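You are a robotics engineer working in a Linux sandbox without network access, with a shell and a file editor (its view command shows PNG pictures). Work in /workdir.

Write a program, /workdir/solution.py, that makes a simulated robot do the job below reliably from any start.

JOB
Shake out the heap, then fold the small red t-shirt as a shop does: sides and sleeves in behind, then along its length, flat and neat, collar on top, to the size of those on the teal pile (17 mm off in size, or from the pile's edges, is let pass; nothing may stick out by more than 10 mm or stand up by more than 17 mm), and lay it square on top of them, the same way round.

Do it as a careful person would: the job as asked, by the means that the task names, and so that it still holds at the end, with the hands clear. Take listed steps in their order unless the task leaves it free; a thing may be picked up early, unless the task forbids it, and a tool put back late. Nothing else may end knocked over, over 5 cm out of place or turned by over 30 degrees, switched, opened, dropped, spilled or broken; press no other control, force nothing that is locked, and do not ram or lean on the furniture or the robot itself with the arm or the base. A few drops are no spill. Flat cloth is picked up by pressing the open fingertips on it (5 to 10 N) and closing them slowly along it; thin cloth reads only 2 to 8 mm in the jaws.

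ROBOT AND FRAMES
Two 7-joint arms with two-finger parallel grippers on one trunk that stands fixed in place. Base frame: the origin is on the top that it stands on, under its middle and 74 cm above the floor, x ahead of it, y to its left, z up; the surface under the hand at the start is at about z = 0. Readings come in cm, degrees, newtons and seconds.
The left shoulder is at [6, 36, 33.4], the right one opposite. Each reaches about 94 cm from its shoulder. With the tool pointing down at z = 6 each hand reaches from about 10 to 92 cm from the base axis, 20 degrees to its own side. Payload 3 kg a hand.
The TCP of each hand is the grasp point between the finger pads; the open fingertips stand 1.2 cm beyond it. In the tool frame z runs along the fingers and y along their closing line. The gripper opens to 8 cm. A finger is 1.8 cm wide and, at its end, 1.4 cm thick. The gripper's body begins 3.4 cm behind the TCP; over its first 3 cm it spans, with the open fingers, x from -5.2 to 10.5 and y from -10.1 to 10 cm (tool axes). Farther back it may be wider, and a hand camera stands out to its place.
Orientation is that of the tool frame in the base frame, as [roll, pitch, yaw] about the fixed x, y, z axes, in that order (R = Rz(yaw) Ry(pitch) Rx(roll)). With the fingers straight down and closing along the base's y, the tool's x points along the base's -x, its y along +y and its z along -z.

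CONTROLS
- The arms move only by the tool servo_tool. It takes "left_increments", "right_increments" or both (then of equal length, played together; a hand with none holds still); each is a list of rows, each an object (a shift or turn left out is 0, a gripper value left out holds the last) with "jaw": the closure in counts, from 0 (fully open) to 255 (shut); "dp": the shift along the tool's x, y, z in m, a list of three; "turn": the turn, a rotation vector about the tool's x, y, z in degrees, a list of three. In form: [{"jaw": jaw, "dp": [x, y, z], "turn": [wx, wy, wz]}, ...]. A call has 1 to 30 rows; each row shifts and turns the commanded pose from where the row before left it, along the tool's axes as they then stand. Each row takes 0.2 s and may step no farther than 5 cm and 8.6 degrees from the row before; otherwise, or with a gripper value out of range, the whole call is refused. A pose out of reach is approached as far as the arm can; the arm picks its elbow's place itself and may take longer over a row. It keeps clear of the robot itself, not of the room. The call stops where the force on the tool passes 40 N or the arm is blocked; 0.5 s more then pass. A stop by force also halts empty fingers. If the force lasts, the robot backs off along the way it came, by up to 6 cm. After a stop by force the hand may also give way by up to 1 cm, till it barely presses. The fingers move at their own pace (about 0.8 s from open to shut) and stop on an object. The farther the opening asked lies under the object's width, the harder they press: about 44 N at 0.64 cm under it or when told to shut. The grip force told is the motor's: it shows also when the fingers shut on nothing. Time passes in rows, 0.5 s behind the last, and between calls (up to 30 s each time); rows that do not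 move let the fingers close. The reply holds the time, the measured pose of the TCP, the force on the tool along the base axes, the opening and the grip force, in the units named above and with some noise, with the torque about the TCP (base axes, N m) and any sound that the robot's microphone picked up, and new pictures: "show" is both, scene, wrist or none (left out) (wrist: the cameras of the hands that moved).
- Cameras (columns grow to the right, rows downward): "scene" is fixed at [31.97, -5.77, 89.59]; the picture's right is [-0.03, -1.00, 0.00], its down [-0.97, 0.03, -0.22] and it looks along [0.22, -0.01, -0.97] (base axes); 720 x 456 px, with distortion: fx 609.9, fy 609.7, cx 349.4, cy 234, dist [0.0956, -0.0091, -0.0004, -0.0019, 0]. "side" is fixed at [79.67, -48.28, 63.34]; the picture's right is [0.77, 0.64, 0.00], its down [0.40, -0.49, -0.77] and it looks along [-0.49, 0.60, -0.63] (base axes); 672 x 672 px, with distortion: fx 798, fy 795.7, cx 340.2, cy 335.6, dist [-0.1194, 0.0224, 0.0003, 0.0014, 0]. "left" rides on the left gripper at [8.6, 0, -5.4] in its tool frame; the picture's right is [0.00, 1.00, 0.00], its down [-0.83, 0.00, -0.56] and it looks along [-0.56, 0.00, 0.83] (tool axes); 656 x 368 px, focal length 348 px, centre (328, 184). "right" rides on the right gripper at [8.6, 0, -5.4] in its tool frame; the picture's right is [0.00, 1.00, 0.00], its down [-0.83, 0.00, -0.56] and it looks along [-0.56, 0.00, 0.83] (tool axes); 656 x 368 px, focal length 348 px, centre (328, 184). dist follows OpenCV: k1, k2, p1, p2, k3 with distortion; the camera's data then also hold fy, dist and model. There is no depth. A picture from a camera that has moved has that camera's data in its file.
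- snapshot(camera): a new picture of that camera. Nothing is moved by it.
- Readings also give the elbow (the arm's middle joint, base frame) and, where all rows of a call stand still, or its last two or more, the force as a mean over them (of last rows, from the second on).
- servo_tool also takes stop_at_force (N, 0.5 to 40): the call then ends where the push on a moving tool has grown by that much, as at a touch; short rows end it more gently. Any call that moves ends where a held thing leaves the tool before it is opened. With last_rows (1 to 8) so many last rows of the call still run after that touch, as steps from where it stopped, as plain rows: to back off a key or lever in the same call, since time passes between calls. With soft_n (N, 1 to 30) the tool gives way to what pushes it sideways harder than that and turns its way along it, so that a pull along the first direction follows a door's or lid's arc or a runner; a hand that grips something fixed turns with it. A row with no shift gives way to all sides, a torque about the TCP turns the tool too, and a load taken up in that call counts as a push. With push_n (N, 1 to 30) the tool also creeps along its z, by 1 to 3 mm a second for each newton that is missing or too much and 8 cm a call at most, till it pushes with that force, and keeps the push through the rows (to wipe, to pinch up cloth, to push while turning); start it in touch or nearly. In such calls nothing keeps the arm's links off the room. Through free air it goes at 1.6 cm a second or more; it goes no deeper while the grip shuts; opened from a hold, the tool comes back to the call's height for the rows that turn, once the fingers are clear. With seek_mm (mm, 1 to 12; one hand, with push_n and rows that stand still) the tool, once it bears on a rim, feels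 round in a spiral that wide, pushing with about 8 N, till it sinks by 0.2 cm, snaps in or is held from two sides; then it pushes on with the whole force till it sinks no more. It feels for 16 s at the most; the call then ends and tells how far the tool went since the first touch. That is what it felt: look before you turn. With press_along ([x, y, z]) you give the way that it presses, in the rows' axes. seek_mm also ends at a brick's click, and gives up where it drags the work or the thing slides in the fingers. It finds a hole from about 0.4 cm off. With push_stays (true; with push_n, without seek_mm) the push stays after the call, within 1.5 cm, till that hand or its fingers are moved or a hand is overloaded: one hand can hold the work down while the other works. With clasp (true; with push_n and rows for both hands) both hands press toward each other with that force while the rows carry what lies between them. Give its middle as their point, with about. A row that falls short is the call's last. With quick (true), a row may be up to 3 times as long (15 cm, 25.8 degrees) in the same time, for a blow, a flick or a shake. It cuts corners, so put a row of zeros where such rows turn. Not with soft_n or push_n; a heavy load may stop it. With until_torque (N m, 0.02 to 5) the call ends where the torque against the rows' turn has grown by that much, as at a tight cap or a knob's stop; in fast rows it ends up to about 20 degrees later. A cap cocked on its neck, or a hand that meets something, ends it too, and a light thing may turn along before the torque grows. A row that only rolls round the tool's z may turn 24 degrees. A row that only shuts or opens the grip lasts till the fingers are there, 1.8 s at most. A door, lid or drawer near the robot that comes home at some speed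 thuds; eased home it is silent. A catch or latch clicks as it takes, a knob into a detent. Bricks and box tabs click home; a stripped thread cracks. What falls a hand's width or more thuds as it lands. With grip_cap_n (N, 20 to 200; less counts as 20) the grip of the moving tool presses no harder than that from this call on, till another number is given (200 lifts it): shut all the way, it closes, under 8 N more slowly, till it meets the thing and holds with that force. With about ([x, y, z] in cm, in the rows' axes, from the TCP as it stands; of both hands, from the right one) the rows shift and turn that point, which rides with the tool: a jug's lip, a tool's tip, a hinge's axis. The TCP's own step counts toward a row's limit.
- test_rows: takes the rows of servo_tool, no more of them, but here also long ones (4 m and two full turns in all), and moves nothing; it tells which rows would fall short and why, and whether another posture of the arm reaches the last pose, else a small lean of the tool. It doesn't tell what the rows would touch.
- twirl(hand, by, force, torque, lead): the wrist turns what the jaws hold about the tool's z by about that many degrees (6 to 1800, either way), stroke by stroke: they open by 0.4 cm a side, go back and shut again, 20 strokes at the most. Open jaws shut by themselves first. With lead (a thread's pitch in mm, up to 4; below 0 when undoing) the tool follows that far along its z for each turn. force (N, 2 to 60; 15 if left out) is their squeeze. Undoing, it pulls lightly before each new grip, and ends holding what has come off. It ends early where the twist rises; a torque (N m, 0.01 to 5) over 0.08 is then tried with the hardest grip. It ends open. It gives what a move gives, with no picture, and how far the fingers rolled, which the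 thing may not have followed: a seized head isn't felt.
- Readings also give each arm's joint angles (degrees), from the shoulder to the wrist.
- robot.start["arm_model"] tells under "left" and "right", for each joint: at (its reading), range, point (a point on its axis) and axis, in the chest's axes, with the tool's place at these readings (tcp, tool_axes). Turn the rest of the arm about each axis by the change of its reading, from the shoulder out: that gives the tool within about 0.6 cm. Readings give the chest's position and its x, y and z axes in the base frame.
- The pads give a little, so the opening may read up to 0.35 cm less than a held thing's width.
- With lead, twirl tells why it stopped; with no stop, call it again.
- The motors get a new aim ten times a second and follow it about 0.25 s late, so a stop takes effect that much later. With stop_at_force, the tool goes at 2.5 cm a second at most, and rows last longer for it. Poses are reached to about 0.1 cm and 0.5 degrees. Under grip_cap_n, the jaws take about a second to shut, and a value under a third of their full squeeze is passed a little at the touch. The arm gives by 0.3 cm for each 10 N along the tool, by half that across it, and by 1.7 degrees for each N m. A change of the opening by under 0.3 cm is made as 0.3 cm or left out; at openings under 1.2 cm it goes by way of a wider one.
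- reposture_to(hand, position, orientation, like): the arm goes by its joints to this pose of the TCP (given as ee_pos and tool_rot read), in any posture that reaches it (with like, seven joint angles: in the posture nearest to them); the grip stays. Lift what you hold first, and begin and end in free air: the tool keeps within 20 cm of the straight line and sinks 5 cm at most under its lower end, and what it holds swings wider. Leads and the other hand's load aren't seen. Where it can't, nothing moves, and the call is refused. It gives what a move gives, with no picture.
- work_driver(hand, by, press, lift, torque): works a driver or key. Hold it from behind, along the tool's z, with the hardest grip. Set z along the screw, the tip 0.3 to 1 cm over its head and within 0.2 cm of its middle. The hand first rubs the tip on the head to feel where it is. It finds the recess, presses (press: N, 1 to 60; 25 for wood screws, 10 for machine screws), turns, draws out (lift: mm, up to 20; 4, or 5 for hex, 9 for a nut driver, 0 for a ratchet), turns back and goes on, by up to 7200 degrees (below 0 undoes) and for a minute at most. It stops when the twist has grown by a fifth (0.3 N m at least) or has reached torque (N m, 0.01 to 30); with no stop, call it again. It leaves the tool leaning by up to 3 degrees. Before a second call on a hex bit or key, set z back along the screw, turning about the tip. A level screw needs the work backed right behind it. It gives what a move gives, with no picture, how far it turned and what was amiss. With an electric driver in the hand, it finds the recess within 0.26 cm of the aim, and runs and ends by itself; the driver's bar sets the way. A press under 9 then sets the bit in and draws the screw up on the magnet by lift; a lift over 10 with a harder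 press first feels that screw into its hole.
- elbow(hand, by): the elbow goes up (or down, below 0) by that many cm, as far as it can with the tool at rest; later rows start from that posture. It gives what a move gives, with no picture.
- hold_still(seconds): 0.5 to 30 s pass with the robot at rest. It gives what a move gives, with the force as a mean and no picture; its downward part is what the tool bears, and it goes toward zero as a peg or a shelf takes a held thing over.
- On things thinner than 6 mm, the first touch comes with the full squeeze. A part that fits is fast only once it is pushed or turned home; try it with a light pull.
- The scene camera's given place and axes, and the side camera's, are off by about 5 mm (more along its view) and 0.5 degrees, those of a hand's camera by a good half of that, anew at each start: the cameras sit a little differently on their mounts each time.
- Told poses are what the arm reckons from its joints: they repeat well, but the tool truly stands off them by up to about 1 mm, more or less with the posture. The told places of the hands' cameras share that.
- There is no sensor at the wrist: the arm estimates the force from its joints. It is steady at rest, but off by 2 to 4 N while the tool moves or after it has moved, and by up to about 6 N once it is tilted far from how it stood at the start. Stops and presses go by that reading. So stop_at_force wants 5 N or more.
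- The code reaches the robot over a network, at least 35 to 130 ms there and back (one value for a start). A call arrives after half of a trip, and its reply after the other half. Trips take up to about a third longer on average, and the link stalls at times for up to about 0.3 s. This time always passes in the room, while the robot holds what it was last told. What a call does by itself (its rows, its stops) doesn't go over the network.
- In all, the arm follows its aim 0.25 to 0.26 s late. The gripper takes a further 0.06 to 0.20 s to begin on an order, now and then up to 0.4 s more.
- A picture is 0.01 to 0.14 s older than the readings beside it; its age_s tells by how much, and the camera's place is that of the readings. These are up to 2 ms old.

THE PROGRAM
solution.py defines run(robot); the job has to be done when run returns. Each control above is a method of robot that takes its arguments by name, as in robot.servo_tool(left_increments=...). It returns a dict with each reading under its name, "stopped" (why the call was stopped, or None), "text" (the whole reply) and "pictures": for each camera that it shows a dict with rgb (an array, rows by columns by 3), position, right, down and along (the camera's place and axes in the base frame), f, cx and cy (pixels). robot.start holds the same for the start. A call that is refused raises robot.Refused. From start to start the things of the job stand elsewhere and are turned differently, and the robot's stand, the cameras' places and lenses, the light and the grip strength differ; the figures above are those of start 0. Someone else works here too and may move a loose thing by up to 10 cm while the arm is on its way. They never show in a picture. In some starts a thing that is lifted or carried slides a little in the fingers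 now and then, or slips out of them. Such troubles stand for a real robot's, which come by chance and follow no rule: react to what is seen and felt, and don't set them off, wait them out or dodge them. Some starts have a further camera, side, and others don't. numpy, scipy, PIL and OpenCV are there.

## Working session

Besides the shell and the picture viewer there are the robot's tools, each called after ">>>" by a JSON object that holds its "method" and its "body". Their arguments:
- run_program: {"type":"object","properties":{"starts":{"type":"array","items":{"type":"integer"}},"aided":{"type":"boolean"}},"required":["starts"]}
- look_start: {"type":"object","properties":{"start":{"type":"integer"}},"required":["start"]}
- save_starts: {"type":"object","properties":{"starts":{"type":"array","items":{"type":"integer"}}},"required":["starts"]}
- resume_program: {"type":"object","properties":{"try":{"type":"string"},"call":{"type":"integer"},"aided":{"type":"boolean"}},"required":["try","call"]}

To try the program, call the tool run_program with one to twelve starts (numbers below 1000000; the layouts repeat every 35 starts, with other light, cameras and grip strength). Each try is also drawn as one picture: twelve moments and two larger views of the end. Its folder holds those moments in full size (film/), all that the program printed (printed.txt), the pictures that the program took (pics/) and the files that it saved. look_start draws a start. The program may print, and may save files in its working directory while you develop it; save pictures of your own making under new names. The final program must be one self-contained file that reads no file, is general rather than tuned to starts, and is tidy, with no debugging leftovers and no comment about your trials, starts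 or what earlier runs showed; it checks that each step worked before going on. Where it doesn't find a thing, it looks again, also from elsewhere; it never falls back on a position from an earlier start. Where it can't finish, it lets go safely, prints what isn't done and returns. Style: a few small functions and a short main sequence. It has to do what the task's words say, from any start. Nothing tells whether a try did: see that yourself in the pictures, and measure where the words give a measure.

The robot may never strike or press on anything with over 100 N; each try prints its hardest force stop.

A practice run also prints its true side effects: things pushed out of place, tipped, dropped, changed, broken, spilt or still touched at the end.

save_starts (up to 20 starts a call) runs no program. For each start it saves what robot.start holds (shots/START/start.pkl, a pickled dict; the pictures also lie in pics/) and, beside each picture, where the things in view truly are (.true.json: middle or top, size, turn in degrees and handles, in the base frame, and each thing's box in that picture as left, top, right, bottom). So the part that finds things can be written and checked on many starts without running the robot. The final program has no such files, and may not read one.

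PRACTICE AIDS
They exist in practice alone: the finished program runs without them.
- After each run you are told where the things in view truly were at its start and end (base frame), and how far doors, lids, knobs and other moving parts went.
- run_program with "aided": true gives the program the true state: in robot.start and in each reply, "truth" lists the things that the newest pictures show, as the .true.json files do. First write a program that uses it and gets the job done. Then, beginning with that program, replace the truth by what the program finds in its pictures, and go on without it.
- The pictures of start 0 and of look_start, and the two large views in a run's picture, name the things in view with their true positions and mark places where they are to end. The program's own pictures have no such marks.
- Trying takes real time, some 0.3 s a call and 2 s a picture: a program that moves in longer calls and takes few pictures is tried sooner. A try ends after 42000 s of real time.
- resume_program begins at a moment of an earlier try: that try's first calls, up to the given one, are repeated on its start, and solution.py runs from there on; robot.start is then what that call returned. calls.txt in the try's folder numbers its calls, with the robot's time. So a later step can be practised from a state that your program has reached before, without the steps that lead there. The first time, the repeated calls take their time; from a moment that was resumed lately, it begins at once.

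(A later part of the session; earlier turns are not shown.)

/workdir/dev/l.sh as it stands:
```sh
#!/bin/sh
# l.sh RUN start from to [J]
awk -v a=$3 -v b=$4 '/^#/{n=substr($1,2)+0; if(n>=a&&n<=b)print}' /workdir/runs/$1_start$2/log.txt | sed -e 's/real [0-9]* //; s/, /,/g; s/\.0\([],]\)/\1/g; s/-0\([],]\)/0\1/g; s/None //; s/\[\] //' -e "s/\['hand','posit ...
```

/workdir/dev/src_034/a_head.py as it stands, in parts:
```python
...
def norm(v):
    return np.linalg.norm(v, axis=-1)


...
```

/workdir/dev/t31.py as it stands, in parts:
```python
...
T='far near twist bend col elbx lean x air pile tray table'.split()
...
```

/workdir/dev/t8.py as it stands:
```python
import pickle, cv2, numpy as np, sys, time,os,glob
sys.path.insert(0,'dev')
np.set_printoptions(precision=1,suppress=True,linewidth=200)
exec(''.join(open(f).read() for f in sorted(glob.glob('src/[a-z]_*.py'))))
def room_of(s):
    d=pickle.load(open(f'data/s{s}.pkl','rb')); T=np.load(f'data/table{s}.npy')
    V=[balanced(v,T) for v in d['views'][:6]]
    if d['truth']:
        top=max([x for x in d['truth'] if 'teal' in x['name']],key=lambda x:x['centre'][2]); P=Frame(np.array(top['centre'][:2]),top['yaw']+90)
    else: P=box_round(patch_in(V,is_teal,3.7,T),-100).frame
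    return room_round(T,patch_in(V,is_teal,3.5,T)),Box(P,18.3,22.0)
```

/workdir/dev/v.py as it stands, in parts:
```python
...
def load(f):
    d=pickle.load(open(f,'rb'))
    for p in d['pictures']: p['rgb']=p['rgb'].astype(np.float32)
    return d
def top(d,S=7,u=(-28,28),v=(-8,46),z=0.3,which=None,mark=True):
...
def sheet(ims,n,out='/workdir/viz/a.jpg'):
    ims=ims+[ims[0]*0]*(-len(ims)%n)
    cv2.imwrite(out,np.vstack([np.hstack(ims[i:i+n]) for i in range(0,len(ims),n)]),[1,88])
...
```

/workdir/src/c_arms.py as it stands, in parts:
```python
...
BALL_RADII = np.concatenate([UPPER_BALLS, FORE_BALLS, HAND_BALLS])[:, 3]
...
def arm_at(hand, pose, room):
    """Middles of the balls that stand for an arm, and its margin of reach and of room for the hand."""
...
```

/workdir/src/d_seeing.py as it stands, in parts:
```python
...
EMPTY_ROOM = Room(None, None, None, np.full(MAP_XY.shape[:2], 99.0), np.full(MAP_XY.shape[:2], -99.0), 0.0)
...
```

>>> {"method": "run_program", "body": {"starts": [210,212,213,214,215,218,219,225,226,228,230,235], "aided": true}}

```text
start 210: the program ran to its end; ended at 530 s after 238 calls; force stops 1, the hardest at 50 N; side effects: none; picture: runs/035_start210/film.png
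truly, at the start (base frame, cm): small red t-shirt middle [55.9, -9.7, 3.1], its own corners (two of the hem, then the upper outer ends) [[59.1, -8.6, 0.8], [56.6, -7.9, 0.1], [50.1, -1.1, 0.1], [58.6, -19.7, 0.2]], the middle of its top edge [51.5, -11.4, 0.2], 21% lying open; folded teal t-shirt middle [54.7, 26.7, 3.6], turned 68.0 degrees; folded teal t-shirt middle [53.8, 26.4, 1.5], turned 65.0 degrees; t-shirt tray middle [54.1, 26.5, 0.5], turned 66.0 degrees
truly, at the end (base frame, cm): small red t-shirt middle [55.3, 25.9, 5.8], its own corners (two of the hem, then the upper outer ends) [[45.6, 25.2, 5.1], [49.1, 32.8, 5.1], [54.7, 27.2, 6.9], [52.5, 30.4, 6.0]], the middle of its top edge [44.0, 30.1, 4.8], 30% lying open; folded teal t-shirt middle [54.7, 26.7, 3.6], turned 68.0 degrees; folded teal t-shirt middle [53.8, 26.4, 1.5], turned 65.0 degrees; t-shirt tray middle [54.1, 26.5, 0.5], turned 66.0 degrees
The red shirt lies folded on the pile.

start 212: the program ran to its end; ended at 99 s after 36 calls; force stops 0; side effects: child tee is still touched; picture: runs/035_start212/film.png
truly, at the start (base frame, cm): small red t-shirt middle [53.0, -3.0, 3.1], its own corners (two of the hem, then the upper outer ends) [[56.1, -1.6, 0.8], [53.5, -1.1, 0.1], [46.7, 5.3, 0.1], [56.3, -12.8, 0.2]], the middle of its top edge [48.7, -5.0, 0.2], 22% lying open; folded teal t-shirt middle [54.5, 29.7, 3.6], turned 87.0 degrees; folded teal t-shirt middle [53.3, 29.3, 1.5], turned 84.0 degrees; t-shirt tray middle [53.9, 29.3, 0.5], turned 86.0 degrees
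truly, at the end (base frame, cm): small red t-shirt middle [39.8, -15.2, 0.7], its own corners (two of the hem, then the upper outer ends) [[53.8, 2.3, 0.2], [24.1, -1.1, 0.2], [21.1, -24.1, 0.6], [63.2, -15.1, 0.2]], the middle of its top edge [38.4, -10.1, 0.2], 62% lying open; inlet valve body middle [45.3, -12.4, -31.4], turned -96.0 degrees; blue pipe middle [50.3, 2.1, -29.7], turned -96.0 degrees
Setback: a move was cut short: stopped (left hand): the arm was blocked (arm near the other arm); the commanded pose is now the measured one
Not done: the red shirt does not lie neatly folded on the pile.

start 213: the program ran to its end; ended at 396 s after 158 calls; force stops 0; side effects: none; picture: runs/035_start213/film.png
truly, at the start (base frame, cm): small red t-shirt middle [52.9, 5.7, 3.1], its own corners (two of the hem, then the upper outer ends) [[56.0, 7.0, 0.8], [53.4, 7.6, 0.1], [46.6, 14.0, 0.1], [56.1, -4.1, 0.2]], the middle of its top edge [48.6, 3.8, 0.2], 22% lying open; folded teal t-shirt middle [37.0, 48.9, 3.6], turned 99.0 degrees; folded teal t-shirt middle [36.0, 48.8, 1.5], turned 96.0 degrees; t-shirt tray middle [36.6, 48.4, 0.5], turned 98.0 degrees
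truly, at the end (base frame, cm): small red t-shirt middle [38.4, 48.9, 5.9], its own corners (two of the hem, then the upper outer ends) [[32.9, 44.6, 5.3], [29.1, 54.7, 4.9], [34.4, 43.4, 6.4], [35.2, 50.4, 5.5]], the middle of its top edge [25.4, 45.1, 4.4], 30% lying open; folded teal t-shirt middle [37.1, 48.9, 3.6], turned 99.0 degrees; folded teal t-shirt middle [36.0, 48.8, 1.5], turned 96.0 degrees; t-shirt tray middle [36.6, 48.4, 0.5], turned 98.0 degrees
Setback: the shirt is not square on the pile
Not done: the red shirt does not lie neatly folded on the pile.

start 214: the program ran to its end; ended at 326 s after 160 calls; force stops 0; side effects: none; picture: runs/035_start214/film.png
truly, at the start (base frame, cm): small red t-shirt middle [49.7, 8.1, 3.1], its own corners (two of the hem, then the upper outer ends) [[50.2, 11.5, 0.8], [48.4, 9.5, 0.1], [39.4, 7.0, 0.1], [59.8, 5.9, 0.2]], the middle of its top edge [49.2, 3.4, 0.2], 21% lying open; folded teal t-shirt middle [25.8, 16.4, 3.6], turned 167.0 degrees; folded teal t-shirt middle [26.2, 15.1, 1.5], turned 165.0 degrees; t-shirt tray middle [26.1, 15.8, 0.5], turned 166.0 degrees
truly, at the end (base frame, cm): small red t-shirt middle [58.0, -5.8, 1.5], its own corners (two of the hem, then the upper outer ends) [[61.6, -9.2, 0.1], [80.2, -18.4, 2.2], [49.9, -10.2, 0.9], [45.7, 13.8, 1.2]], the middle of its top edge [45.6, 0.3, 0.2], 31% lying open; folded teal t-shirt middle [25.8, 16.4, 3.6], turned 167.0 degrees; folded teal t-shirt middle [26.2, 15.1, 1.5], turned 165.0 degrees; t-shirt tray middle [26.1, 15.8, 0.5], turned 166.0 degrees
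Setback: the shirt does not come to lie flat
Not done: the red shirt does not lie neatly folded on the pile.

start 215: the program ran to its end; ended at 377 s after 152 calls; force stops 0; side effects: none; picture: runs/035_start215/film.png
truly, at the start (base frame, cm): small red t-shirt middle [55.0, -20.3, 3.1], its own corners (two of the hem, then the upper outer ends) [[58.1, -18.9, 0.8], [55.5, -18.5, 0.1], [48.5, -12.3, 0.1], [58.6, -30.1, 0.2]], the middle of its top edge [50.8, -22.4, 0.2], 21% lying open; folded teal t-shirt middle [60.7, 16.0, 3.6], turned 78.0 degrees; folded teal t-shirt middle [59.6, 15.8, 1.5], turned 76.0 degrees; t-shirt tray middle [60.1, 15.7, 0.5], turned 77.0 degrees
truly, at the end (base frame, cm): small red t-shirt middle [62.0, 15.6, 6.0], its own corners (two of the hem, then the upper outer ends) [[52.6, 12.8, 5.0], [55.3, 19.8, 5.6], [58.4, 12.4, 6.1], [59.9, 19.2, 6.3]], the middle of its top edge [49.7, 18.6, 4.8], 28% lying open; folded teal t-shirt middle [60.7, 16.0, 3.6], turned 78.0 degrees; folded teal t-shirt middle [59.6, 15.8, 1.5], turned 76.0 degrees; t-shirt tray middle [60.1, 15.7, 0.5], turned 77.0 degrees
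The red shirt lies folded on the pile.

start 218: the program ran to its end; ended at 389 s after 154 calls; force stops 0; side effects: none; picture: runs/035_start218/film.png
truly, at the start (base frame, cm): small red t-shirt middle [46.0, -3.9, 3.1], its own corners (two of the hem, then the upper outer ends) [[49.3, -3.6, 0.8], [47.0, -2.3, 0.1], [42.3, 5.8, 0.1], [46.2, -14.3, 0.2]], the middle of its top edge [41.3, -4.6, 0.2], 21% lying open; folded teal t-shirt middle [53.3, 27.8, 3.6], turned 88.0 degrees; folded teal t-shirt middle [52.0, 26.9, 1.5], turned 85.0 degrees; t-shirt tray middle [52.8, 27.4, 0.5], turned 87.0 degrees
truly, at the end (base frame, cm): small red t-shirt middle [54.5, 27.2, 5.9], its own corners (two of the hem, then the upper outer ends) [[46.3, 21.3, 4.8], [47.6, 31.1, 5.0], [50.3, 23.2, 6.4], [48.0, 28.1, 5.1]], the middle of its top edge [41.9, 27.4, 4.9], 30% lying open; folded teal t-shirt middle [53.3, 27.8, 3.6], turned 88.0 degrees; folded teal t-shirt middle [52.0, 26.9, 1.5], turned 85.0 degrees; t-shirt tray middle [52.8, 27.4, 0.5], turned 87.0 degrees
The red shirt lies folded on the pile.

start 219: the program ran to its end; ended at 373 s after 156 calls; force stops 1, the hardest at 48 N; side effects: none; picture: runs/035_start219/film.png
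truly, at the start (base frame, cm): small red t-shirt middle [49.1, -13.0, 3.1], its own corners (two of the hem, then the upper outer ends) [[52.3, -13.9, 0.8], [50.6, -11.9, 0.1], [49.3, -2.6, 0.1], [45.5, -22.7, 0.2]], the middle of its top edge [44.5, -11.9, 0.2], 21% lying open; folded teal t-shirt middle [54.0, 29.9, 3.6], turned 87.0 degrees; folded teal t-shirt middle [52.7, 29.0, 1.5], turned 84.0 degrees; t-shirt tray middle [53.5, 29.5, 0.5], turned 86.0 degrees
truly, at the end (base frame, cm): small red t-shirt middle [55.2, 29.8, 5.8], its own corners (two of the hem, then the upper outer ends) [[46.8, 25.0, 5.0], [48.9, 35.4, 5.0], [50.2, 26.6, 6.6], [49.1, 32.2, 5.6]], the middle of its top edge [42.8, 31.3, 4.8], 30% lying open; folded teal t-shirt middle [54.0, 29.9, 3.6], turned 87.0 degrees; folded teal t-shirt middle [52.7, 29.0, 1.5], turned 84.0 degrees; t-shirt tray middle [53.5, 29.5, 0.5], turned 86.0 degrees
Setback: a part of the shirt sticks out
Not done: the red shirt does not lie neatly folded on the pile.

start 225: the program ran to its end; ended at 282 s after 110 calls; force stops 1, the hardest at 51 N; side effects: none; picture: runs/035_start225/film.png
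truly, at the start (base frame, cm): small red t-shirt middle [47.1, 1.6, 3.1], its own corners (two of the hem, then the upper outer ends) [[49.6, 3.9, 0.8], [46.9, 3.5, 0.1], [38.3, 7.1, 0.1], [53.6, -6.5, 0.2]], the middle of its top edge [43.7, -1.8, 0.2], 22% lying open; folded teal t-shirt middle [47.4, 37.5, 3.6], turned 90.0 degrees; folded teal t-shirt middle [46.5, 37.5, 1.5], turned 87.0 degrees; t-shirt tray middle [46.9, 37.1, 0.5], turned 89.0 degrees
truly, at the end (base frame, cm): small red t-shirt middle [38.8, -6.2, 0.8], its own corners (two of the hem, then the upper outer ends) [[42.1, 15.3, 1.4], [43.4, 15.6, 1.6], [33.7, -16.2, 1.7], [41.4, -18.2, 1.9]], the middle of its top edge [35.5, -26.2, 0.2], 50% lying open; folded teal t-shirt middle [47.4, 37.5, 3.6], turned 90.0 degrees; folded teal t-shirt middle [46.5, 37.5, 1.5], turned 87.0 degrees; t-shirt tray middle [46.9, 37.1, 0.5], turned 89.0 degrees
Setback: a move was cut short: stopped in row 6 (left hand): the arm was blocked (arm near the other arm); the commanded pose is now the measured one
Not done: the red shirt does not lie neatly folded on the pile.

start 226: the program ran to its end; ended at 315 s after 140 calls; force stops 0; side effects: none; picture: runs/035_start226/film.png
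truly, at the start (base frame, cm): small red t-shirt middle [61.8, -2.4, 3.1], its own corners (two of the hem, then the upper outer ends) [[62.7, 0.9, 0.8], [60.7, -0.8, 0.1], [51.4, -2.3, 0.1], [71.6, -5.8, 0.2]], the middle of its top edge [60.8, -7.0, 0.2], 21% lying open; folded teal t-shirt middle [31.4, 15.9, 3.6], turned 131.0 degrees; folded teal t-shirt middle [30.5, 15.4, 1.5], turned 128.0 degrees; t-shirt tray middle [31.3, 15.2, 0.5], turned 130.0 degrees
truly, at the end (base frame, cm): small red t-shirt middle [19.3, 5.9, 3.5], its own corners (two of the hem, then the upper outer ends) [[30.1, 2.3, 0.7], [18.4, 17.8, 1.1], [21.2, 7.0, 1.4], [21.1, 9.5, 1.2]], the middle of its top edge [17.4, 10.2, 0.2], 21% lying open; folded teal t-shirt middle [31.4, 15.9, 3.6], turned 131.0 degrees; folded teal t-shirt middle [30.5, 15.4, 1.5], turned 128.0 degrees; t-shirt tray middle [31.3, 15.2, 0.5], turned 130.0 degrees
Setback: a move was cut short: out of reach
Not done: the red shirt does not lie neatly folded on the pile.

start 228: the program ran to its end; ended at 259 s after 110 calls; force stops 0; side effects: none; picture: runs/035_start228/film.png
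truly, at the start (base frame, cm): small red t-shirt middle [55.4, -9.0, 3.1], its own corners (two of the hem, then the upper outer ends) [[57.1, -6.1, 0.8], [54.7, -7.3, 0.1], [45.4, -6.3, 0.1], [64.0, -14.8, 0.2]], the middle of its top edge [53.2, -13.2, 0.2], 21% lying open; folded teal t-shirt middle [34.6, 17.3, 3.6], turned 142.0 degrees; folded teal t-shirt middle [34.3, 16.0, 1.5], turned 139.0 degrees; t-shirt tray middle [34.7, 16.7, 0.5], turned 141.0 degrees
truly, at the end (base frame, cm): small red t-shirt middle [55.9, -19.7, 0.8], its own corners (two of the hem, then the upper outer ends) [[34.1, -21.8, 1.3], [33.8, -19.0, 1.3], [61.3, -15.1, 1.8], [66.7, -14.5, 3.1]], the middle of its top edge [76.1, -19.4, 0.2], 52% lying open; folded teal t-shirt middle [34.6, 17.3, 3.6], turned 142.0 degrees; folded teal t-shirt middle [34.3, 16.0, 1.5], turned 139.0 degrees; t-shirt tray middle [34.7, 16.7, 0.5], turned 141.0 degrees
Setback: a move was cut short: out of reach
Not done: the red shirt does not lie neatly folded on the pile.

start 230: the program ran to its end; ended at 231 s after 99 calls; force stops 0; side effects: none; picture: runs/035_start230/film.png
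truly, at the start (base frame, cm): small red t-shirt middle [47.5, -5.1, 3.1], its own corners (two of the hem, then the upper outer ends) [[50.8, -6.0, 0.8], [49.1, -4.0, 0.1], [47.6, 5.3, 0.1], [44.1, -14.9, 0.2]], the middle of its top edge [42.9, -4.1, 0.2], 21% lying open; folded teal t-shirt middle [53.1, 28.4, 3.6], turned 65.0 degrees; folded teal t-shirt middle [52.2, 28.9, 1.5], turned 62.0 degrees; t-shirt tray middle [52.5, 28.2, 0.5], turned 63.0 degrees
truly, at the end (base frame, cm): small red t-shirt middle [36.5, -8.1, 0.8], its own corners (two of the hem, then the upper outer ends) [[16.7, 1.6, 2.2], [18.0, 3.8, 0.7], [43.7, -15.5, 0.7], [48.2, -15.5, 1.3]], the middle of its top edge [54.4, -17.0, 0.2], 53% lying open
Setback: the arms have no room for the next move
Not done: the red shirt does not lie neatly folded on the pile.

start 235: the program ran to its end; ended at 488 s after 211 calls; force stops 2, the hardest at 51 N; side effects: none; picture: runs/035_start235/film.png
truly, at the start (base frame, cm): small red t-shirt middle [50.2, -15.0, 3.1], its own corners (two of the hem, then the upper outer ends) [[53.5, -14.7, 0.8], [51.2, -13.4, 0.1], [46.5, -5.3, 0.1], [50.5, -25.4, 0.2]], the middle of its top edge [45.5, -15.7, 0.2], 22% lying open; folded teal t-shirt middle [55.8, 34.7, 3.6], turned 86.0 degrees; folded teal t-shirt middle [54.5, 34.0, 1.5], turned 83.0 degrees; t-shirt tray middle [55.2, 34.3, 0.5], turned 84.0 degrees
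truly, at the end (base frame, cm): small red t-shirt middle [56.8, 34.8, 5.8], its own corners (two of the hem, then the upper outer ends) [[48.3, 26.1, 4.8], [52.2, 40.6, 5.1], [51.3, 34.7, 5.4], [51.3, 26.3, 5.7]], the middle of its top edge [45.2, 39.3, 4.8], 32% lying open; folded teal t-shirt middle [55.8, 34.7, 3.6], turned 85.0 degrees; folded teal t-shirt middle [54.5, 34.0, 1.5], turned 83.0 degrees; t-shirt tray middle [55.2, 34.3, 0.5], turned 84.0 degrees
Setback: the shirt is not square on the pile
Not done: the red shirt does not lie neatly folded on the pile.
```

```bash
cd /workdir; python dev/n.py 035 | cut -c1-260; cat dev/p.sh; python dev/v.py 035 210 213 215 218 219 235 tags=length,pile S=34 n=6
```

```text
210 S9.0 S0.9 H47:1>0F(25,-2,-35) f1.2/22/14/43.1 dn S0.9 H82:0>1>1(49,1,-100) f0.5/20/23/43.1 UP f0.3/20/23/42.7 S0.4 H127:1>0F(25,-2,-35) f0.3/21/24/43.1 dn side165 side180 LEN197 18.8x20.8 
   PILE238 [[19.75 23.88] [19.35 22.7] [0.46 -0.07 1.03 1.13] [0.02 0.09 0.37 1.09] 1.1] top 8.0
212 S9.0 !!36 stopped (left hand): the arm was blo
213 S9.0 S0.8 H46:1>0F(20,-2,-16) f0.7/24/20/43.2 dn side85 side100 LEN116 18.2x21.1 
   PILE158 [[18.68 24.67] [18.2 23.1] [-0.04 -0.5 -0.21 2.09] [0.29 0.34 0.19 1.24] 0.5] top 7.7
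   !!158 the shirt is not square on the pile
214 S9.0 S2.1 S0.9 S2.5 S2.2 S2.5 !!160 the shirt does not come to lie flat
215 S9.0 S0.9 H44:1>0F(22,-2,-37) f0.7/23/21/43.3 dn side82 side97 LEN113 17.8x21.0 
   PILE152 [[17.77 23.7] [17.45 22.75] [0.5 -0.5 -0.43 0.91] [0.19 0.25 0.14 0.7] 1] top 8.1
218 S9.0 S1.1 H45:1>0F(20,1,-26) f0.6/24/19/43.3 dn side83 side98 LEN114 18.5x21.4 
   PILE154 [[19.39 24.34] [18.9 23.15] [0.25 -0.7 0.63 0.99] [0.24 0.22 0.24 0.97] 0.9] top 7.7
219 S9.0 S1.1 H47:1>0F(20,0,-28) f0.5/24/20/43.2 dn side85 side100 LEN116 18.4x21.3 
   PILE156 [[20.43 24.01] [19.25 22.9] [-0.72 -0.6 0.82 1.04] [0.16 0.1 1.01 1] 0.9] top 7.7
   !!156 a part of the shirt sticks out
225 S9.0 S0.8 H46:0>1F(41,14,-99) f0.9/24/25/43.7 dn side86 side101 !!109 stopped in row 6 (left hand): the ar
226 S9.0 S0.9 H46:1>0F(34,-18,4) f0.7/23/21/43.1 dn side84 side99 LEN116 17.8x21.3 !!138 out of reach
228 S9.0 S0.8 H46:1>0F(33,-22,0) f0.7/21/25/43.4 dn side86 side101 !!109 out of reach
230 S9.0 S1.0 H45:1>0F(17,1,-26) f0.5/24/19/43.0 dn side84 side99 !!99 the arms have no room for the next m
235 S9.0 S1.1 H46:1>0F(18,2,-25) f0.4/21/24/42.6 UP f0.3/21/24/42.6 S0.7 H91:0>1F(39,15,-100) f0.6/20/21/42.7 dn side130 side145 LEN162 19.2x22.0 
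   PILE211 [[22.33 25.21] [19.7 23.05] [-1.8 -1.62 1.57 1.05] [0.97 1.01 1.67 1.16] 1.5] top 8.2
   !!211 the shirt is not square on the pile
#!/bin/sh
# p.sh RUN starts : packets on the table and on the pile
cd /workdir; python - "$@" <<'F'
exec(open('/workdir/dev/v.py').read().split("if __name__")[0])
ims=[]
for s in sys.argv[2:]:
    for f in sorted(glob.glob(f'/workdir/runs/{sys.argv[1]}_start{s}/look*.pkl')):
        d=load(f)
        if d['tag'] in('length','pile'):
            v=(15,45) if d['tag']=='length' else (-15,15)
            im=top(d,9,(-14,14),v,1.2 if d['tag']=='length' else 5.6,mark=False); cv2.putText(im,f"{s}/{f[-6:-4]} top {d['truth'] and d['truth']['top_z']}",(3,14),0,0.5,(0,0,0),1); ims.append(im)
sheet(ims,min(6,len(ims)))
F
```

```bash
cd /workdir && sh dev/p.sh 035 210 213 215 218 219 235
```

```text
(no output)
```

View /workdir/viz/a.jpg

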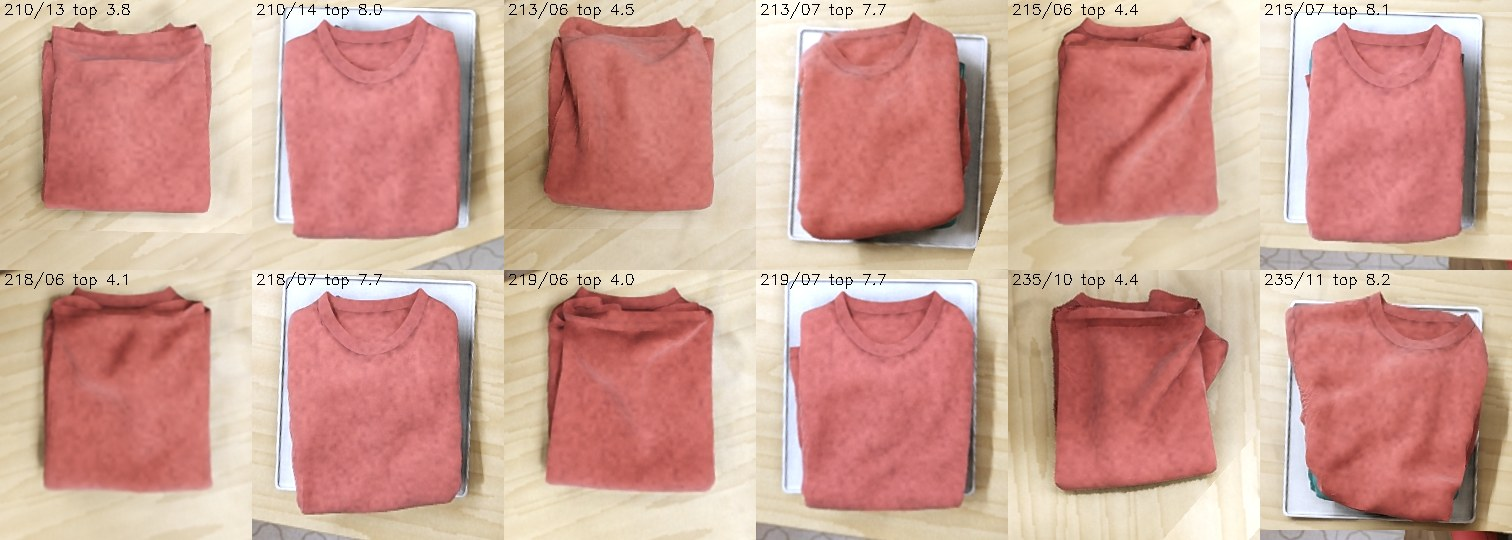

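```bash
cd /workdir && sh dev/l.sh 035 212 34 36 J | cut -c1-300; echo; sh dev/l.sh 035 225 108 109 J | cut -c1-300; echo; sh dev/l.sh 035 226 132 138 J| cut -c1-300; echo; sh dev/l.sh 035 228 108 109 J| cut -c1-300; echo; grep "NOTE put" runs/035_start213/log.txt; sh dev/l.sh 035 213 134 140 J | cut -c1-300; python dev/v.py 035 214 tags=survey n=6
```

```text
#34 l [21.7,-27.4,1.5,7.7,-28.6,-3.7] g3.94 r [62.6,-22.1,2.1,188,25.8,3.5] g3.98 stopped in row 2 (left hand): the arm was blocked (arm near  2 servo J [48,52,26,95,11,46,65] [24,37,-13,132,-18,-15,-154] E [23,12,47] [30,-27,54]
#35 l [21.7,-27.4,1.5,7.7,-28.6,-3.7] g3.94 r [62.6,-22.1,2.1,188,25.8,3.5] g3.98 stopped in row 2 (left hand): the arm was blocked (arm near  4 servo J [48,52,26,95,11,46,65] [25,37,-14,132,-19,-15,-153] E [23,12,47] [30,-27,54]
#36 l [21.7,-27.4,1.5,7.7,-28.6,-3.7] g3.94 r [62.6,-22.1,2,188,25.7,3.5] g3.98 stopped (left hand): the arm was blocked (arm near the other repos J [48,52,26,95,11,46,65] [25,37,-14,132,-19,-15,-153] E [23,12,47] [30,-27,54]

#108 l [35.1,14.7,1.3,-9,13.4,-2] g0.28 r [49,12.9,1.1,170.3,-9.9,1.5] g0.21 1 servo J [-17,26,40,152,-109,20,117] [40,47,8,96,3,43,-127] E [26,37,59] [27,-17,49]
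#109 l [35,13.8,5,-9.2,18.8,27.2] g0.24 r [48.9,11.9,5.1,171,-2.9,0.6] g0.21 stopped in row 6 (left hand): the arm was blocked (arm near  30 servo J [-37,75,80,149,-99,104,102] [-3,64,61,99,-62,60,-90] E [36,48,40] [37,-31,43]

#133 l [69.6,-10.7,27.3,-86,15.1,-13.1] g0.7 r [70.3,-22.4,27.2,93.8,-0.2,0.1] g0.64 15 servo J [31,36,7,81,-3,44,-49] [16,22,-4,96,2,62,-83] E [27,22,54] [25,-31,60]
#134 l [21.7,10,29.5,-51,-30.7,-2.8] g0.67 r [29.2,0.8,29.2,129.5,-9.1,10.3] g0.61 30 servo J [37,-30,7,151,26,82,-18] [44,-19,8,144,20,54,-89] E [-1,40,65] [3,-37,66]
#135 l [18.2,11.4,29.4,-47.8,-31.4,6.8] g0.67 r [26.1,2.7,29.5,131.6,-21.7,24.2] g0.61 3 servo J [37,-31,11,152,23,88,-9] [50,-20,2,147,41,55,-105] E [-3,40,65] [4,-38,66]
#138 l [18.1,11.4,26.4,-47.9,-19.1,12] g0.67 r [26.1,2.7,25.2,132,-21.3,23.4] g0.61 23 servo J [38,-34,18,156,18,79,-3] [58,-15,-4,149,42,48,-108] E [-4,41,64] [6,-37,66]

#108 l [34.8,-14,1.1,-86.9,1,-14.4] g0.17 r [35.2,-28,1.6,93.1,0.7,-20.1] g0.19 1 servo J [73,36,-8,123,52,12,-71] [31,14,-14,161,-56,20,-21] E [15,12,54] [20,-30,62]
#109 l [35.9,-14,5.7,-87,0.2,-2.9] g0.17 r [36.7,-28,6.4,92.8,-13.2,11.1] g0.19 30 servo J [65,30,-5,122,9,27,-35] [-1,3,13,162,27,29,-107] E [16,16,57] [16,-34,65]

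NOTE put 140 z [7.44 7.46] tilt [0 45] [[-3.3 -13.3 6] [6.9 -14.8 5.2] [-5 -11.9 7.4] [1.7 -10.2 6.5] [-1.7 -20.7 4.6]]
#134 l [31,38.9,28.9,-85.7,-23.8,-38] g0.39 r [32,27.3,28.7,93.7,-0.2,2] g0.69 30 servo J [-134,66,113,151,-16,91,-70] [28,34,51,89,-27,68,-11] E [-7,61,49] [23,-20,57]
#135 l [24,52.4,29.3,-79.4,-13.6,-28.9] g0.39 r [26,40.9,29.3,100.9,-23.1,21.8] g0.64 8 servo J [-156,74,118,149,-30,104,-79] [35,56,58,68,-18,59,-22] E [-18,55,46] [25,-14,48]
#138 l [44.6,56.2,7.4,-79.7,0,-0.3] g0.38 r [46.7,44.6,7.5,100.1,19.3,40.4] g0.57 22 servo J [-114,63,78,142,-81,62,-57] [50,81,26,45,-47,15,-15] E [2,66,46] [24,-9,31]
```

View /workdir/viz/a.jpg

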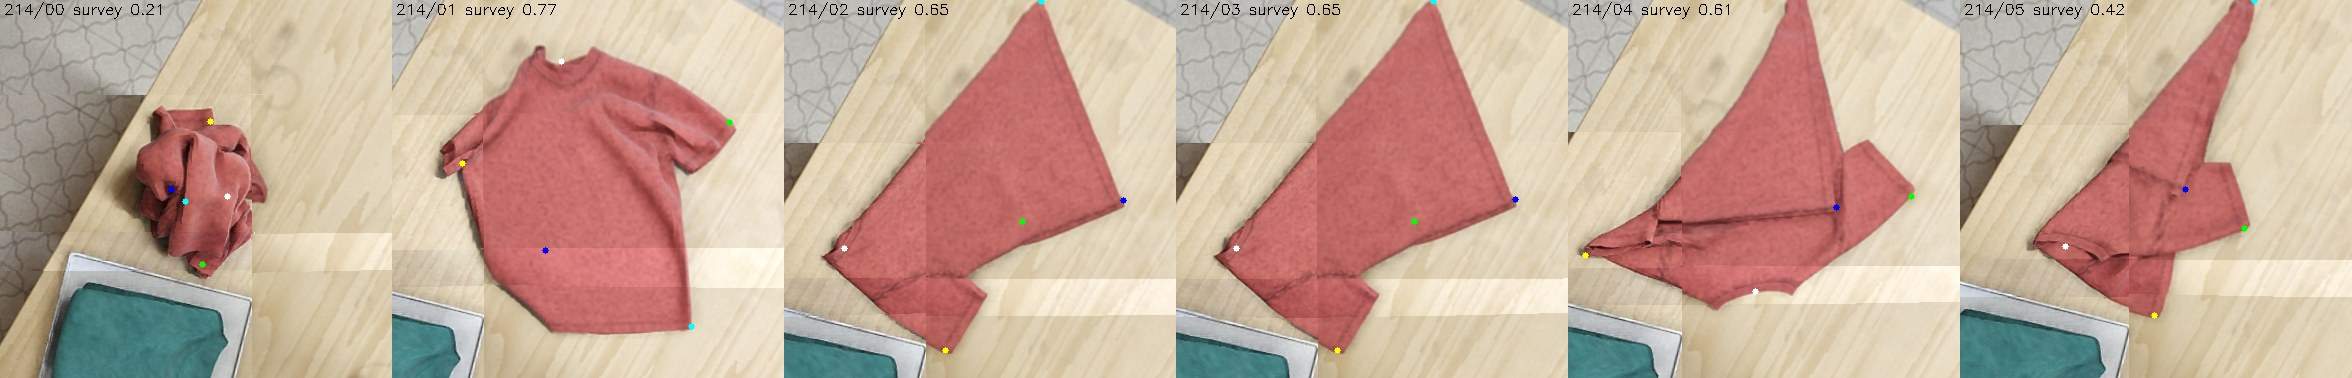

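```bash
cd /workdir && ls runs/035_start228; tail -3 runs/035_start228/calls.txt | cut -c1-400; grep -l test_rows dev/*.py; cat dev/exp_reach.py | head -40; grep -rh -i "would\|falls short" runs/00*/printed.txt runs/0*/log.txt 2>/dev/null | cut -c1-330 | sed 's/[0-9.-]\+/N/g' | sort | uniq -c | sort -rn | head -20
```

```text
calls.txt
film
film.png
log.txt
look00.pkl
look01.pkl
look02.pkl
look03.pkl
look04.pkl
look05.pkl
pics
printed.txt
room.pkl
solution.py
107 253.7 s servo_tool
108 256.1 s servo_tool
109 258.9 s servo_tool
dev/devlog.py
dev/e20.py
dev/exp_reach.py
def run(robot):
    rig = Rig(robot); rng = np.random.default_rng(int(rig.station().sum() * 100) % 10000); out = []
    base = moved(HOME, z=30)
    for hand in BOTH:
        idle = np.array([[48, 30, 30, -90, 0, 0], [48, -30, 30, 90, 0, 0.]]); st = idle.copy(); st[hand] = base[hand]
        rig.travel(st, EMPTY_ROOM, 30)
        for k in range(110):
            while True:
                xy = rng.uniform((5, -50), (75, 50)); z = rng.choice([0.5, 0.5, 15, 30, 45])
                tilt = TILTS[rng.integers(len(TILTS))] * (rng.random() < 0.6)
                goal = st.copy(); goal[hand] = poses(xy, z, middle_yaw(hand, xy) + rng.uniform(-120, 120), tilt)
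                m = margins(goal, EMPTY_ROOM); near = norm(xy) < 28 or k % 2
                if near and -5 < m < 5 and (goal[hand, :3] + UNDERSIDE @ tool_axes(goal[hand]))[:, 2].min() > 1: break
            path = st + np.linspace(0, 1, 9)[1:, None, None] * (goal - st)
            r = robot.test_rows(**{NAMES[hand] + '_increments': rig.rows(hand, path, ())})
            out.append((hand, path, r['text']))
    pickle.dump(out, open('reach.pkl', 'wb'))
      3 left hand out of reach, approached as far as the arm can: row N (row N: the arm would meet the robot's body; short by N cm and N degrees)
      1 right hand out of reach, approached as far as the arm can: row N (row N: the arm would meet the other arm; short by N cm and N degrees)
      1 left hand out of reach, approached as far as the arm can: row N (row N: the arm would meet the other arm; short by N cm and N degrees)
      1 TEST [[N, N, N, N, N], [N, N, N, N, N]] N right hand would fall short: row N, N, N, N, N, N, N, N, N (row N: the arm is stretched; short by N cm and N degrees; no clear posture reaches the last pose from here) ['stopped', 'text', 'right hand would fall short', 'truth', 'pictures']
      1 TEST [[N, N, N, N, N], [N, N, N, N, N]] N right hand would fall short: row N, N, N, N, N, N (row N: joint N at its end (N is at the shoulder); short by N cm and N degrees; no clear posture reaches the last pose from here) ['stopped', 'text', 'right hand would fall short', 'truth', 'pictures
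      1 TEST [[N, N, N, N, N], [N, N, N, N, N]] N right hand would fall short: row N, N, N, N, N (row N: the arm would meet the robot's body; short by N cm and N degrees; no clear posture reaches the last pose from here) ['stopped', 'text', 'right hand would fall short', 'truth', 'pictures']
      1 TEST [[N, N, N, N, N], [N, N, N, N, N]] N right hand would fall short: row N, N, N, N, N (row N: the arm is stretched; short by N cm and N degrees; no clear posture reaches the last pose from here) ['stopped', 'text', 'right hand would fall short', 'truth', 'pictures']
      1 TEST [[N, N, N, N, N], [N, N, N, N, N]] N right hand would fall short: row N, N, N, N (row N: the arm is stretched; short by N cm and N degrees; no clear posture reaches the last pose from here) ['stopped', 'text', 'right hand would fall short', 'truth', 'pictures']
      1 TEST [[N, N, N, N, N], [N, N, N, N, N]] N right hand would fall short: row N, N, N, N (row N: joint N, N at its end (N is at the shoulder); short by N cm and N degrees; no clear posture reaches the last pose from here; it does with the tool turned by [N, N, N] degrees about the bas
      1 TEST [[N, N, N, N, N], [N, N, N, N, N]] N right hand would fall short: row N, N, N (row N: the arm would meet the robot's body; short by N cm and N degrees; no clear posture reaches the last pose from here) ['stopped', 'text', 'right hand would fall short', 'truth', 'pictures']
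      1 TEST [[N, N, N, N, N], [N, N, N, N, N]] N right hand would fall short: row N, N (row N: the arm is stretched; short by N cm and N degrees; no clear posture reaches the last pose from here) ['stopped', 'text', 'right hand would fall short', 'truth', 'pictures']
      1 TEST [[N, N, N, N, N], [N, N, N, N, N]] N right hand would fall short: row N (row N: the arm is stretched; short by N cm and N degrees; no clear posture reaches the last pose from here) ['stopped', 'text', 'right hand would fall short', 'truth', 'pictures']
```

```bash
cd /workdir && cat > /tmp/q.py <<'EOF'
exec(open('dev/t31.py').read().split("if __name__")[0])
for name,st in (('212',[[21.7,-27.4,1.5,7.7,-28.6,-3.7],[62.6,-22.1,2.1,188,25.8,3.5]]),('225a',[[35.1,14.7,1.3,-9,13.4,-2],[49,12.9,1.1,170.3,-9.9,1.5]]),('225b',[[35,13.8,5,-9.2,18.8,27.2],[48.9,11.9,5.1,171,-2.9,0.6]]),
 ('226',[[18.1,11.4,26.4,-47.9,-19.1,12],[26.1,2.7,25.2,132,-21.3,23.4]]),('228a',[[34.8,-14,1.1,-86.9,1,-14.4],[35.2,-28,1.6,93.1,0.7,-20.1]]),('228b',[[35.9,-14,5.7,-87,0.2,-2.9],[36.7,-28,6.4,92.8,-13.2,11.1]])):
    st=np.array(st); b=[arm_at(h,st[h],EMPTY_ROOM)[0] for h in BOTH]
    G=norm(b[0][:,None]-b[1][None])-BALL_RADII[:,None]-BALL_RADII
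    print(name,'gap %.1f'%G.min(),np.unravel_index(G.argmin(),G.shape),[(T[t.argmin()],round(t.min(),1)) for t in (arm_terms(h,st[h],EMPTY_ROOM) for h in BOTH)],[x[3:5].mean(0) for x in b])
EOF
python /tmp/q.py | sed 's/np\.[a-z0-9]*//g'; sh dev/l.sh 035 212 31 33 J | cut -c1-300; cat dev/fk.py | head -30; python - <<'EOF'
import pickle,glob
d=pickle.load(open(sorted(glob.glob('/workdir/shots/*/start.pkl'))[0],'rb'))
m=d['arm_model']['left']; print(m if not isinstance(m,dict) else {k:v for k,v in m.items()})
EOF
```

```text
212 gap 2.8 ((11), (8)) [('col', (1.1)), ('twist', (5.2))] [array([16.9,  9. , 48.2]), array([ 30.6, -29.9,  54.1])]
225a gap 1.9 ((12), (9)) [('near', (0.3)), ('table', (12.0))] [array([21. , 24.6, 60.1]), array([ 25.8, -15.3,  49.2])]
225b gap 2.8 ((12), (9)) [('near', (8.4)), ('twist', (15.4))] [array([15.3, 23.8, 62.3]), array([ 23.8, -16.6,  52.8])]
226 gap 3.7 ((11), (9)) [('lean', (2.3)), ('x', (8.0))] [array([ 0.5, 44. , 64.6]), array([  6. , -36. ,  66.1])]
228a gap 1.5 ((12), (11)) [('table', (8.6)), ('near', (0.2))] [array([19. , 14.8, 54.6]), array([ 20. , -29.5,  62.3])]
228b gap 2.2 ((11), (9)) [('x', (13.0)), ('near', (2.5))] [array([17.8, 16.6, 56.9]), array([ 15.9, -34.7,  64.5])]
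#31 l [17.5,0.6,47,7.7,-6.1,-0.7] g0.4 r [58.8,6.3,47,188,9.3,1.3] g0.2 ['quick'] 8 servo J [54,-33,11,128,12,87,70] [32,17,10,76,-8,79,-146] E [-2,44,64] [20,-26,61]
#32 l [21.4,-25.4,1.4,7.8,-28.5,-3.9] g0.4 r [62.3,-20.2,1.1,187.7,25.8,3.4] g0.2 26 servo J [46,50,26,100,12,43,64] [28,39,-14,131,-14,-15,-154] E [23,13,48] [30,-26,53]
#33 l [21.7,-27.4,1.4,7.7,-28.6,-3.7] g3.94 r [62.6,-22.2,1.2,188,25.8,3.5] g3.98 stopped in row 7 (left hand): the arm was blocked (arm near  9 servo J [48,52,26,95,11,46,65] [24,38,-13,131,-17,-16,-154] E [23,12,47] [30,-27,53]
exec(open('/workdir/dev/v.py').read().split("if __name__")[0])
import re
DH=[(0,33.3,0),(0,0,-90),(0,31.6,90),(8.25,0,90),(-8.25,38.4,-90),(0,0,90),(8.8,0,90)]
SPH={1:[(0,-7,0,6),(0,-3,0,6),(0,0,-12,6),(0,0,-17,6),(0,-4,-6,6)],2:[(0,0,3,6),(0,0,7,6),(0,-12,0,6),(0,-17,0,6),(0,-6,4,6)],3:[(0,0,-6,5),(0,0,-10,6),(8,6,0,5.5),(8,2,0,5.5)],4:[(0,0,2,5.5),(0,0,6,5.5),(-8,9.5,0,6),(-8,6,0,5.5)],
5:[(0,5.5,0,5),(0,8,0,5),(0,0,-22,6),(0,5,-18,5),(0,8,-14,3),(0,8.5,-11,3),(0,9,-8,3),(0,9.5,-5,3)],6:[(0,0,0,5),(8.5,3.5,0,5),(8.5,-1,0,4.8)],7:[(0,0,7,4.6)]}
def fk(h,J):
    q=np.array(J,float)*((-1,1,-1,-1,-1,1,-1) if h==0 else (1,1,1,-1,1,1,1)); q[5]=180-J[5]
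    T=np.eye(4); T[:3,3]=(6,36*SIDES[h],0.1); out=[]
    for (a,d,al),t in zip(DH,np.radians(q)):
        al=np.radians(al); c,s,ca,sa=np.cos(t),np.sin(t),np.cos(al),np.sin(al)
        T=T@np.array([[c,-s,0,a],[s*ca,c*ca,-sa,-d*sa],[s*sa,c*sa,ca,d*ca],[0,0,0,1]]); out.append(T)
    return out
def spheres(h,J,pose,mirror=(1,1)):
    T=fk(h,J); S=[]
    for k,v in SPH.items():
        for x in v:
            p=np.array(x[:3],float); p[2 if k in (2,4,6) else 1]*=mirror[h]; S.append(np.r_[T[k-1][:3,:3]@p+T[k-1][:3,3],x[3],k])
    ax=tool_axes(pose)
    for x in [(0,y,z,3) for y in (-7,-3,3,7) for z in (-7.5,-10)]+[(8.6,0,-7,2.6)]: S.append(np.r_[pose[:3]+np.array(x[:3])@ax,x[3],8])
    return np.array(S)
def states(pat='runs/01[79]_*/log.txt'):
    for f in sorted(glob.glob(pat)):
        for l in open(f):
            if l.startswith('#') and ' J ' in l:
                P=np.array([eval(x) for x in re.findall(r' [lr] (\[[^\]]*\])',l)]); J=[eval(x) for x in re.findall(r'\[[^\]]*\]',l.split(' J ')[1])]
                yield f[5:8]+'/'+f[14:-8]+l.split()[0],P,J,l
def gap(P,J,mirror=(1,1)):
    a,b=(spheres(h,J[h],P[h],mirror) for h in BOTH); D=norm(a[:,None,:3]-b[:,:3])-a[:,None,3]-b[:,3]; i,j=np.unravel_index(D.argmin(),D.shape); return D.min(),int(a[i,4]),int(b[j,4])
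def azim(h,J,P):
    T=fk(h,J); w=T[5][:3,3]; top=T[6][:3,3]; return wrap(heading(w-top)-heading(SHOULDERS[h]-top)),norm(w-SHOULDERS[h])
{'at': [15.19, -1.22, 6.1, 130.42, 0.19, 50.83, 21.22], 'range': [[-164.0, 164.0], [-99.0, 99.0], [-164.0, 164.0], [6.0, 174.0], [-164.0, 164.0], [-33.0, 179.0], [-209.0, 119.0]], 'point': [[6.0, 36.0, 0.0], [6.0, 36.0, 0.0], [5.35, 36.18, 31.6], [13.03, 33.18, 31.77], [45.63, 20.52, 13.89], [45.63, 20.52, 13.89], [53.83, 17.34, 3.19]], 'axis': [[0.0, 0.0, -1.0], [0.2621, 0.965, 0.0], [0.0206, -0.0056, -0.9998], [0.3631, 0.9317, 0.0023], [-0.7225, 0.28, 0.6321], [0.3612, 0.9325, -0.0002], [0.0006, 0.0, 1.0]], 'slides': [False, False, False, False, False, False, False], 'tcp': [53.82, 17.34, -6.81], 'tool_axes': [[-1.0, -0.0008, 0.0006], [-0.0008, 1.0, 0.0], [-0.0006, 0.0, -1.0]]}
```

```bash
cd /workdir && python dev/v.py 035 235 219 218 tags=flat,side,length n=8 S=4 nomark=1; python -c "
import cv2; print(cv2.imread('/workdir/viz/a.jpg').shape)"
```

```text
(432, 1792, 3)
```

View /workdir/viz/a.jpg

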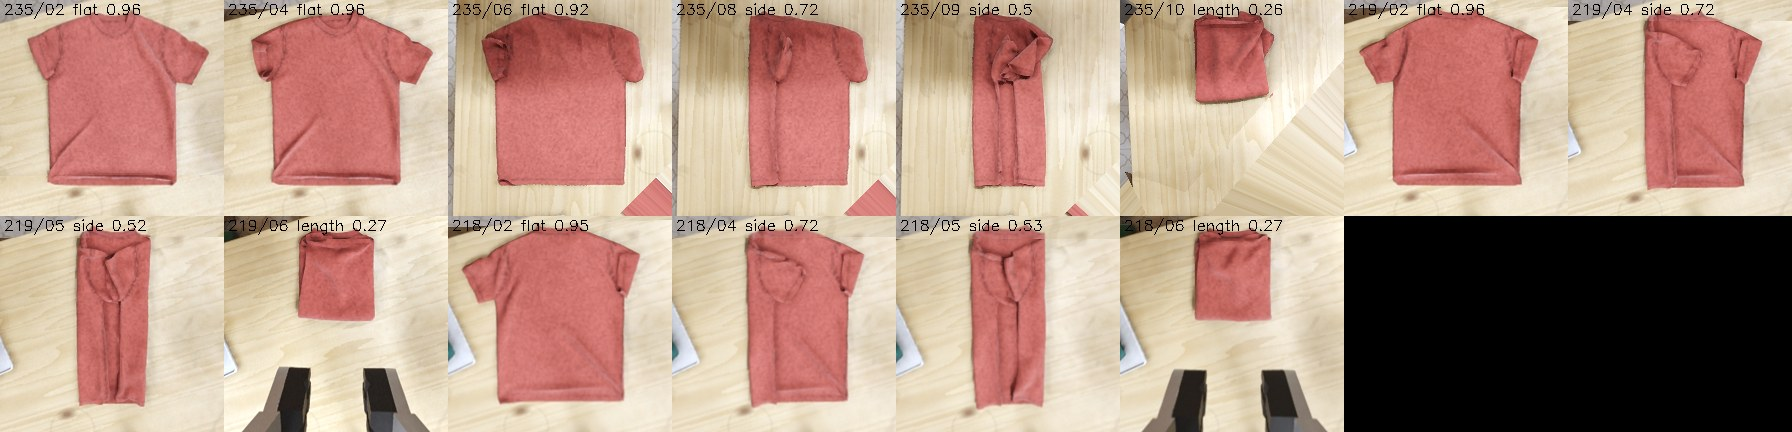

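```bash
cd /workdir && ls runs/034_start144/look*; python - <<'F'
exec(open('/workdir/dev/v.py').read().split("if __name__")[0])
ims=[]
for f in ['035_start235/look%02d'%k for k in (1,2,4,6,8,9)]+['034_start144/look%02d'%k for k in (2,5)]:
    d=load('/workdir/runs/'+f+'.pkl')
    if 'frame' not in d: continue
    im=top(d,8,(-26,26),(18,46),0.5,mark=False); cv2.putText(im,f,(3,14),0,0.5,(0,0,0),1); ims.append(im)
sheet(ims,4)
F
sh dev/l.sh 035 235 133 142 | cut -c1-200
```

```text
runs/034_start144/look00.pkl
runs/034_start144/look01.pkl
runs/034_start144/look02.pkl
runs/034_start144/look03.pkl
runs/034_start144/look04.pkl
runs/034_start144/look05.pkl
runs/034_start144/look06.pkl
#133 l [25.8,16.6,0.9,-100.5,4.5,25.6] g3.41 r [16.9,-7.1,1,79.3,-1.9,-9.7] g3.35 12 servo
#134 l [26,16.8,0.6,-100.3,4.8,25.3] g3.4 r [16.9,-7.2,0.4,79.3,-1.7,-9.6] g3.35 ['push_n'] 7 servo
#135 l [25.9,16.8,0.6,-100.3,4.8,25.3] g3.42 r [16.8,-7.1,0.4,79.2,-1.6,-9.6] g3.35 ['push_n'] 4 servo
#136 l [27.6,16.5,0.6,-100.3,4.7,25.5] g0.2 r [18.4,-7.5,0.4,79.6,-1.8,-9.5] g0.29 10 servo
#137 l [27.6,16.6,1.3,-100.3,4.6,25.6] g0.2 r [18.4,-7.6,1.1,79.5,-2,-9.7] g0.29 1 servo
#138 l [37.3,15,1.5,-100.4,1,4.8] g0.2 r [35.3,-10.7,2.2,79.2,0.1,-0.2] g0.28 19 servo
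#139 l [41.1,14.3,9.5,-100.8,1,4.9] g2.45 r [39,-11.4,10.2,79.4,0.1,-0.2] g2.46 9 servo
#140 l [45.1,13.3,18,-100.8,0.9,4.8] g2.45 r [42.9,-12.3,18.1,79.4,0,-0.1] g2.46 3 servo
#141 l [31,4.1,49.8,-55.6,-4.2,6.5] g2.45 r [42.9,-12.3,18,79.4,0,-0.2] g2.46 repos
#142 l [31,4.1,49.8,-55.7,-4.4,6.6] g2.45 r [45.4,-43,32,45,0.1,0.1] g2.46 repos
```

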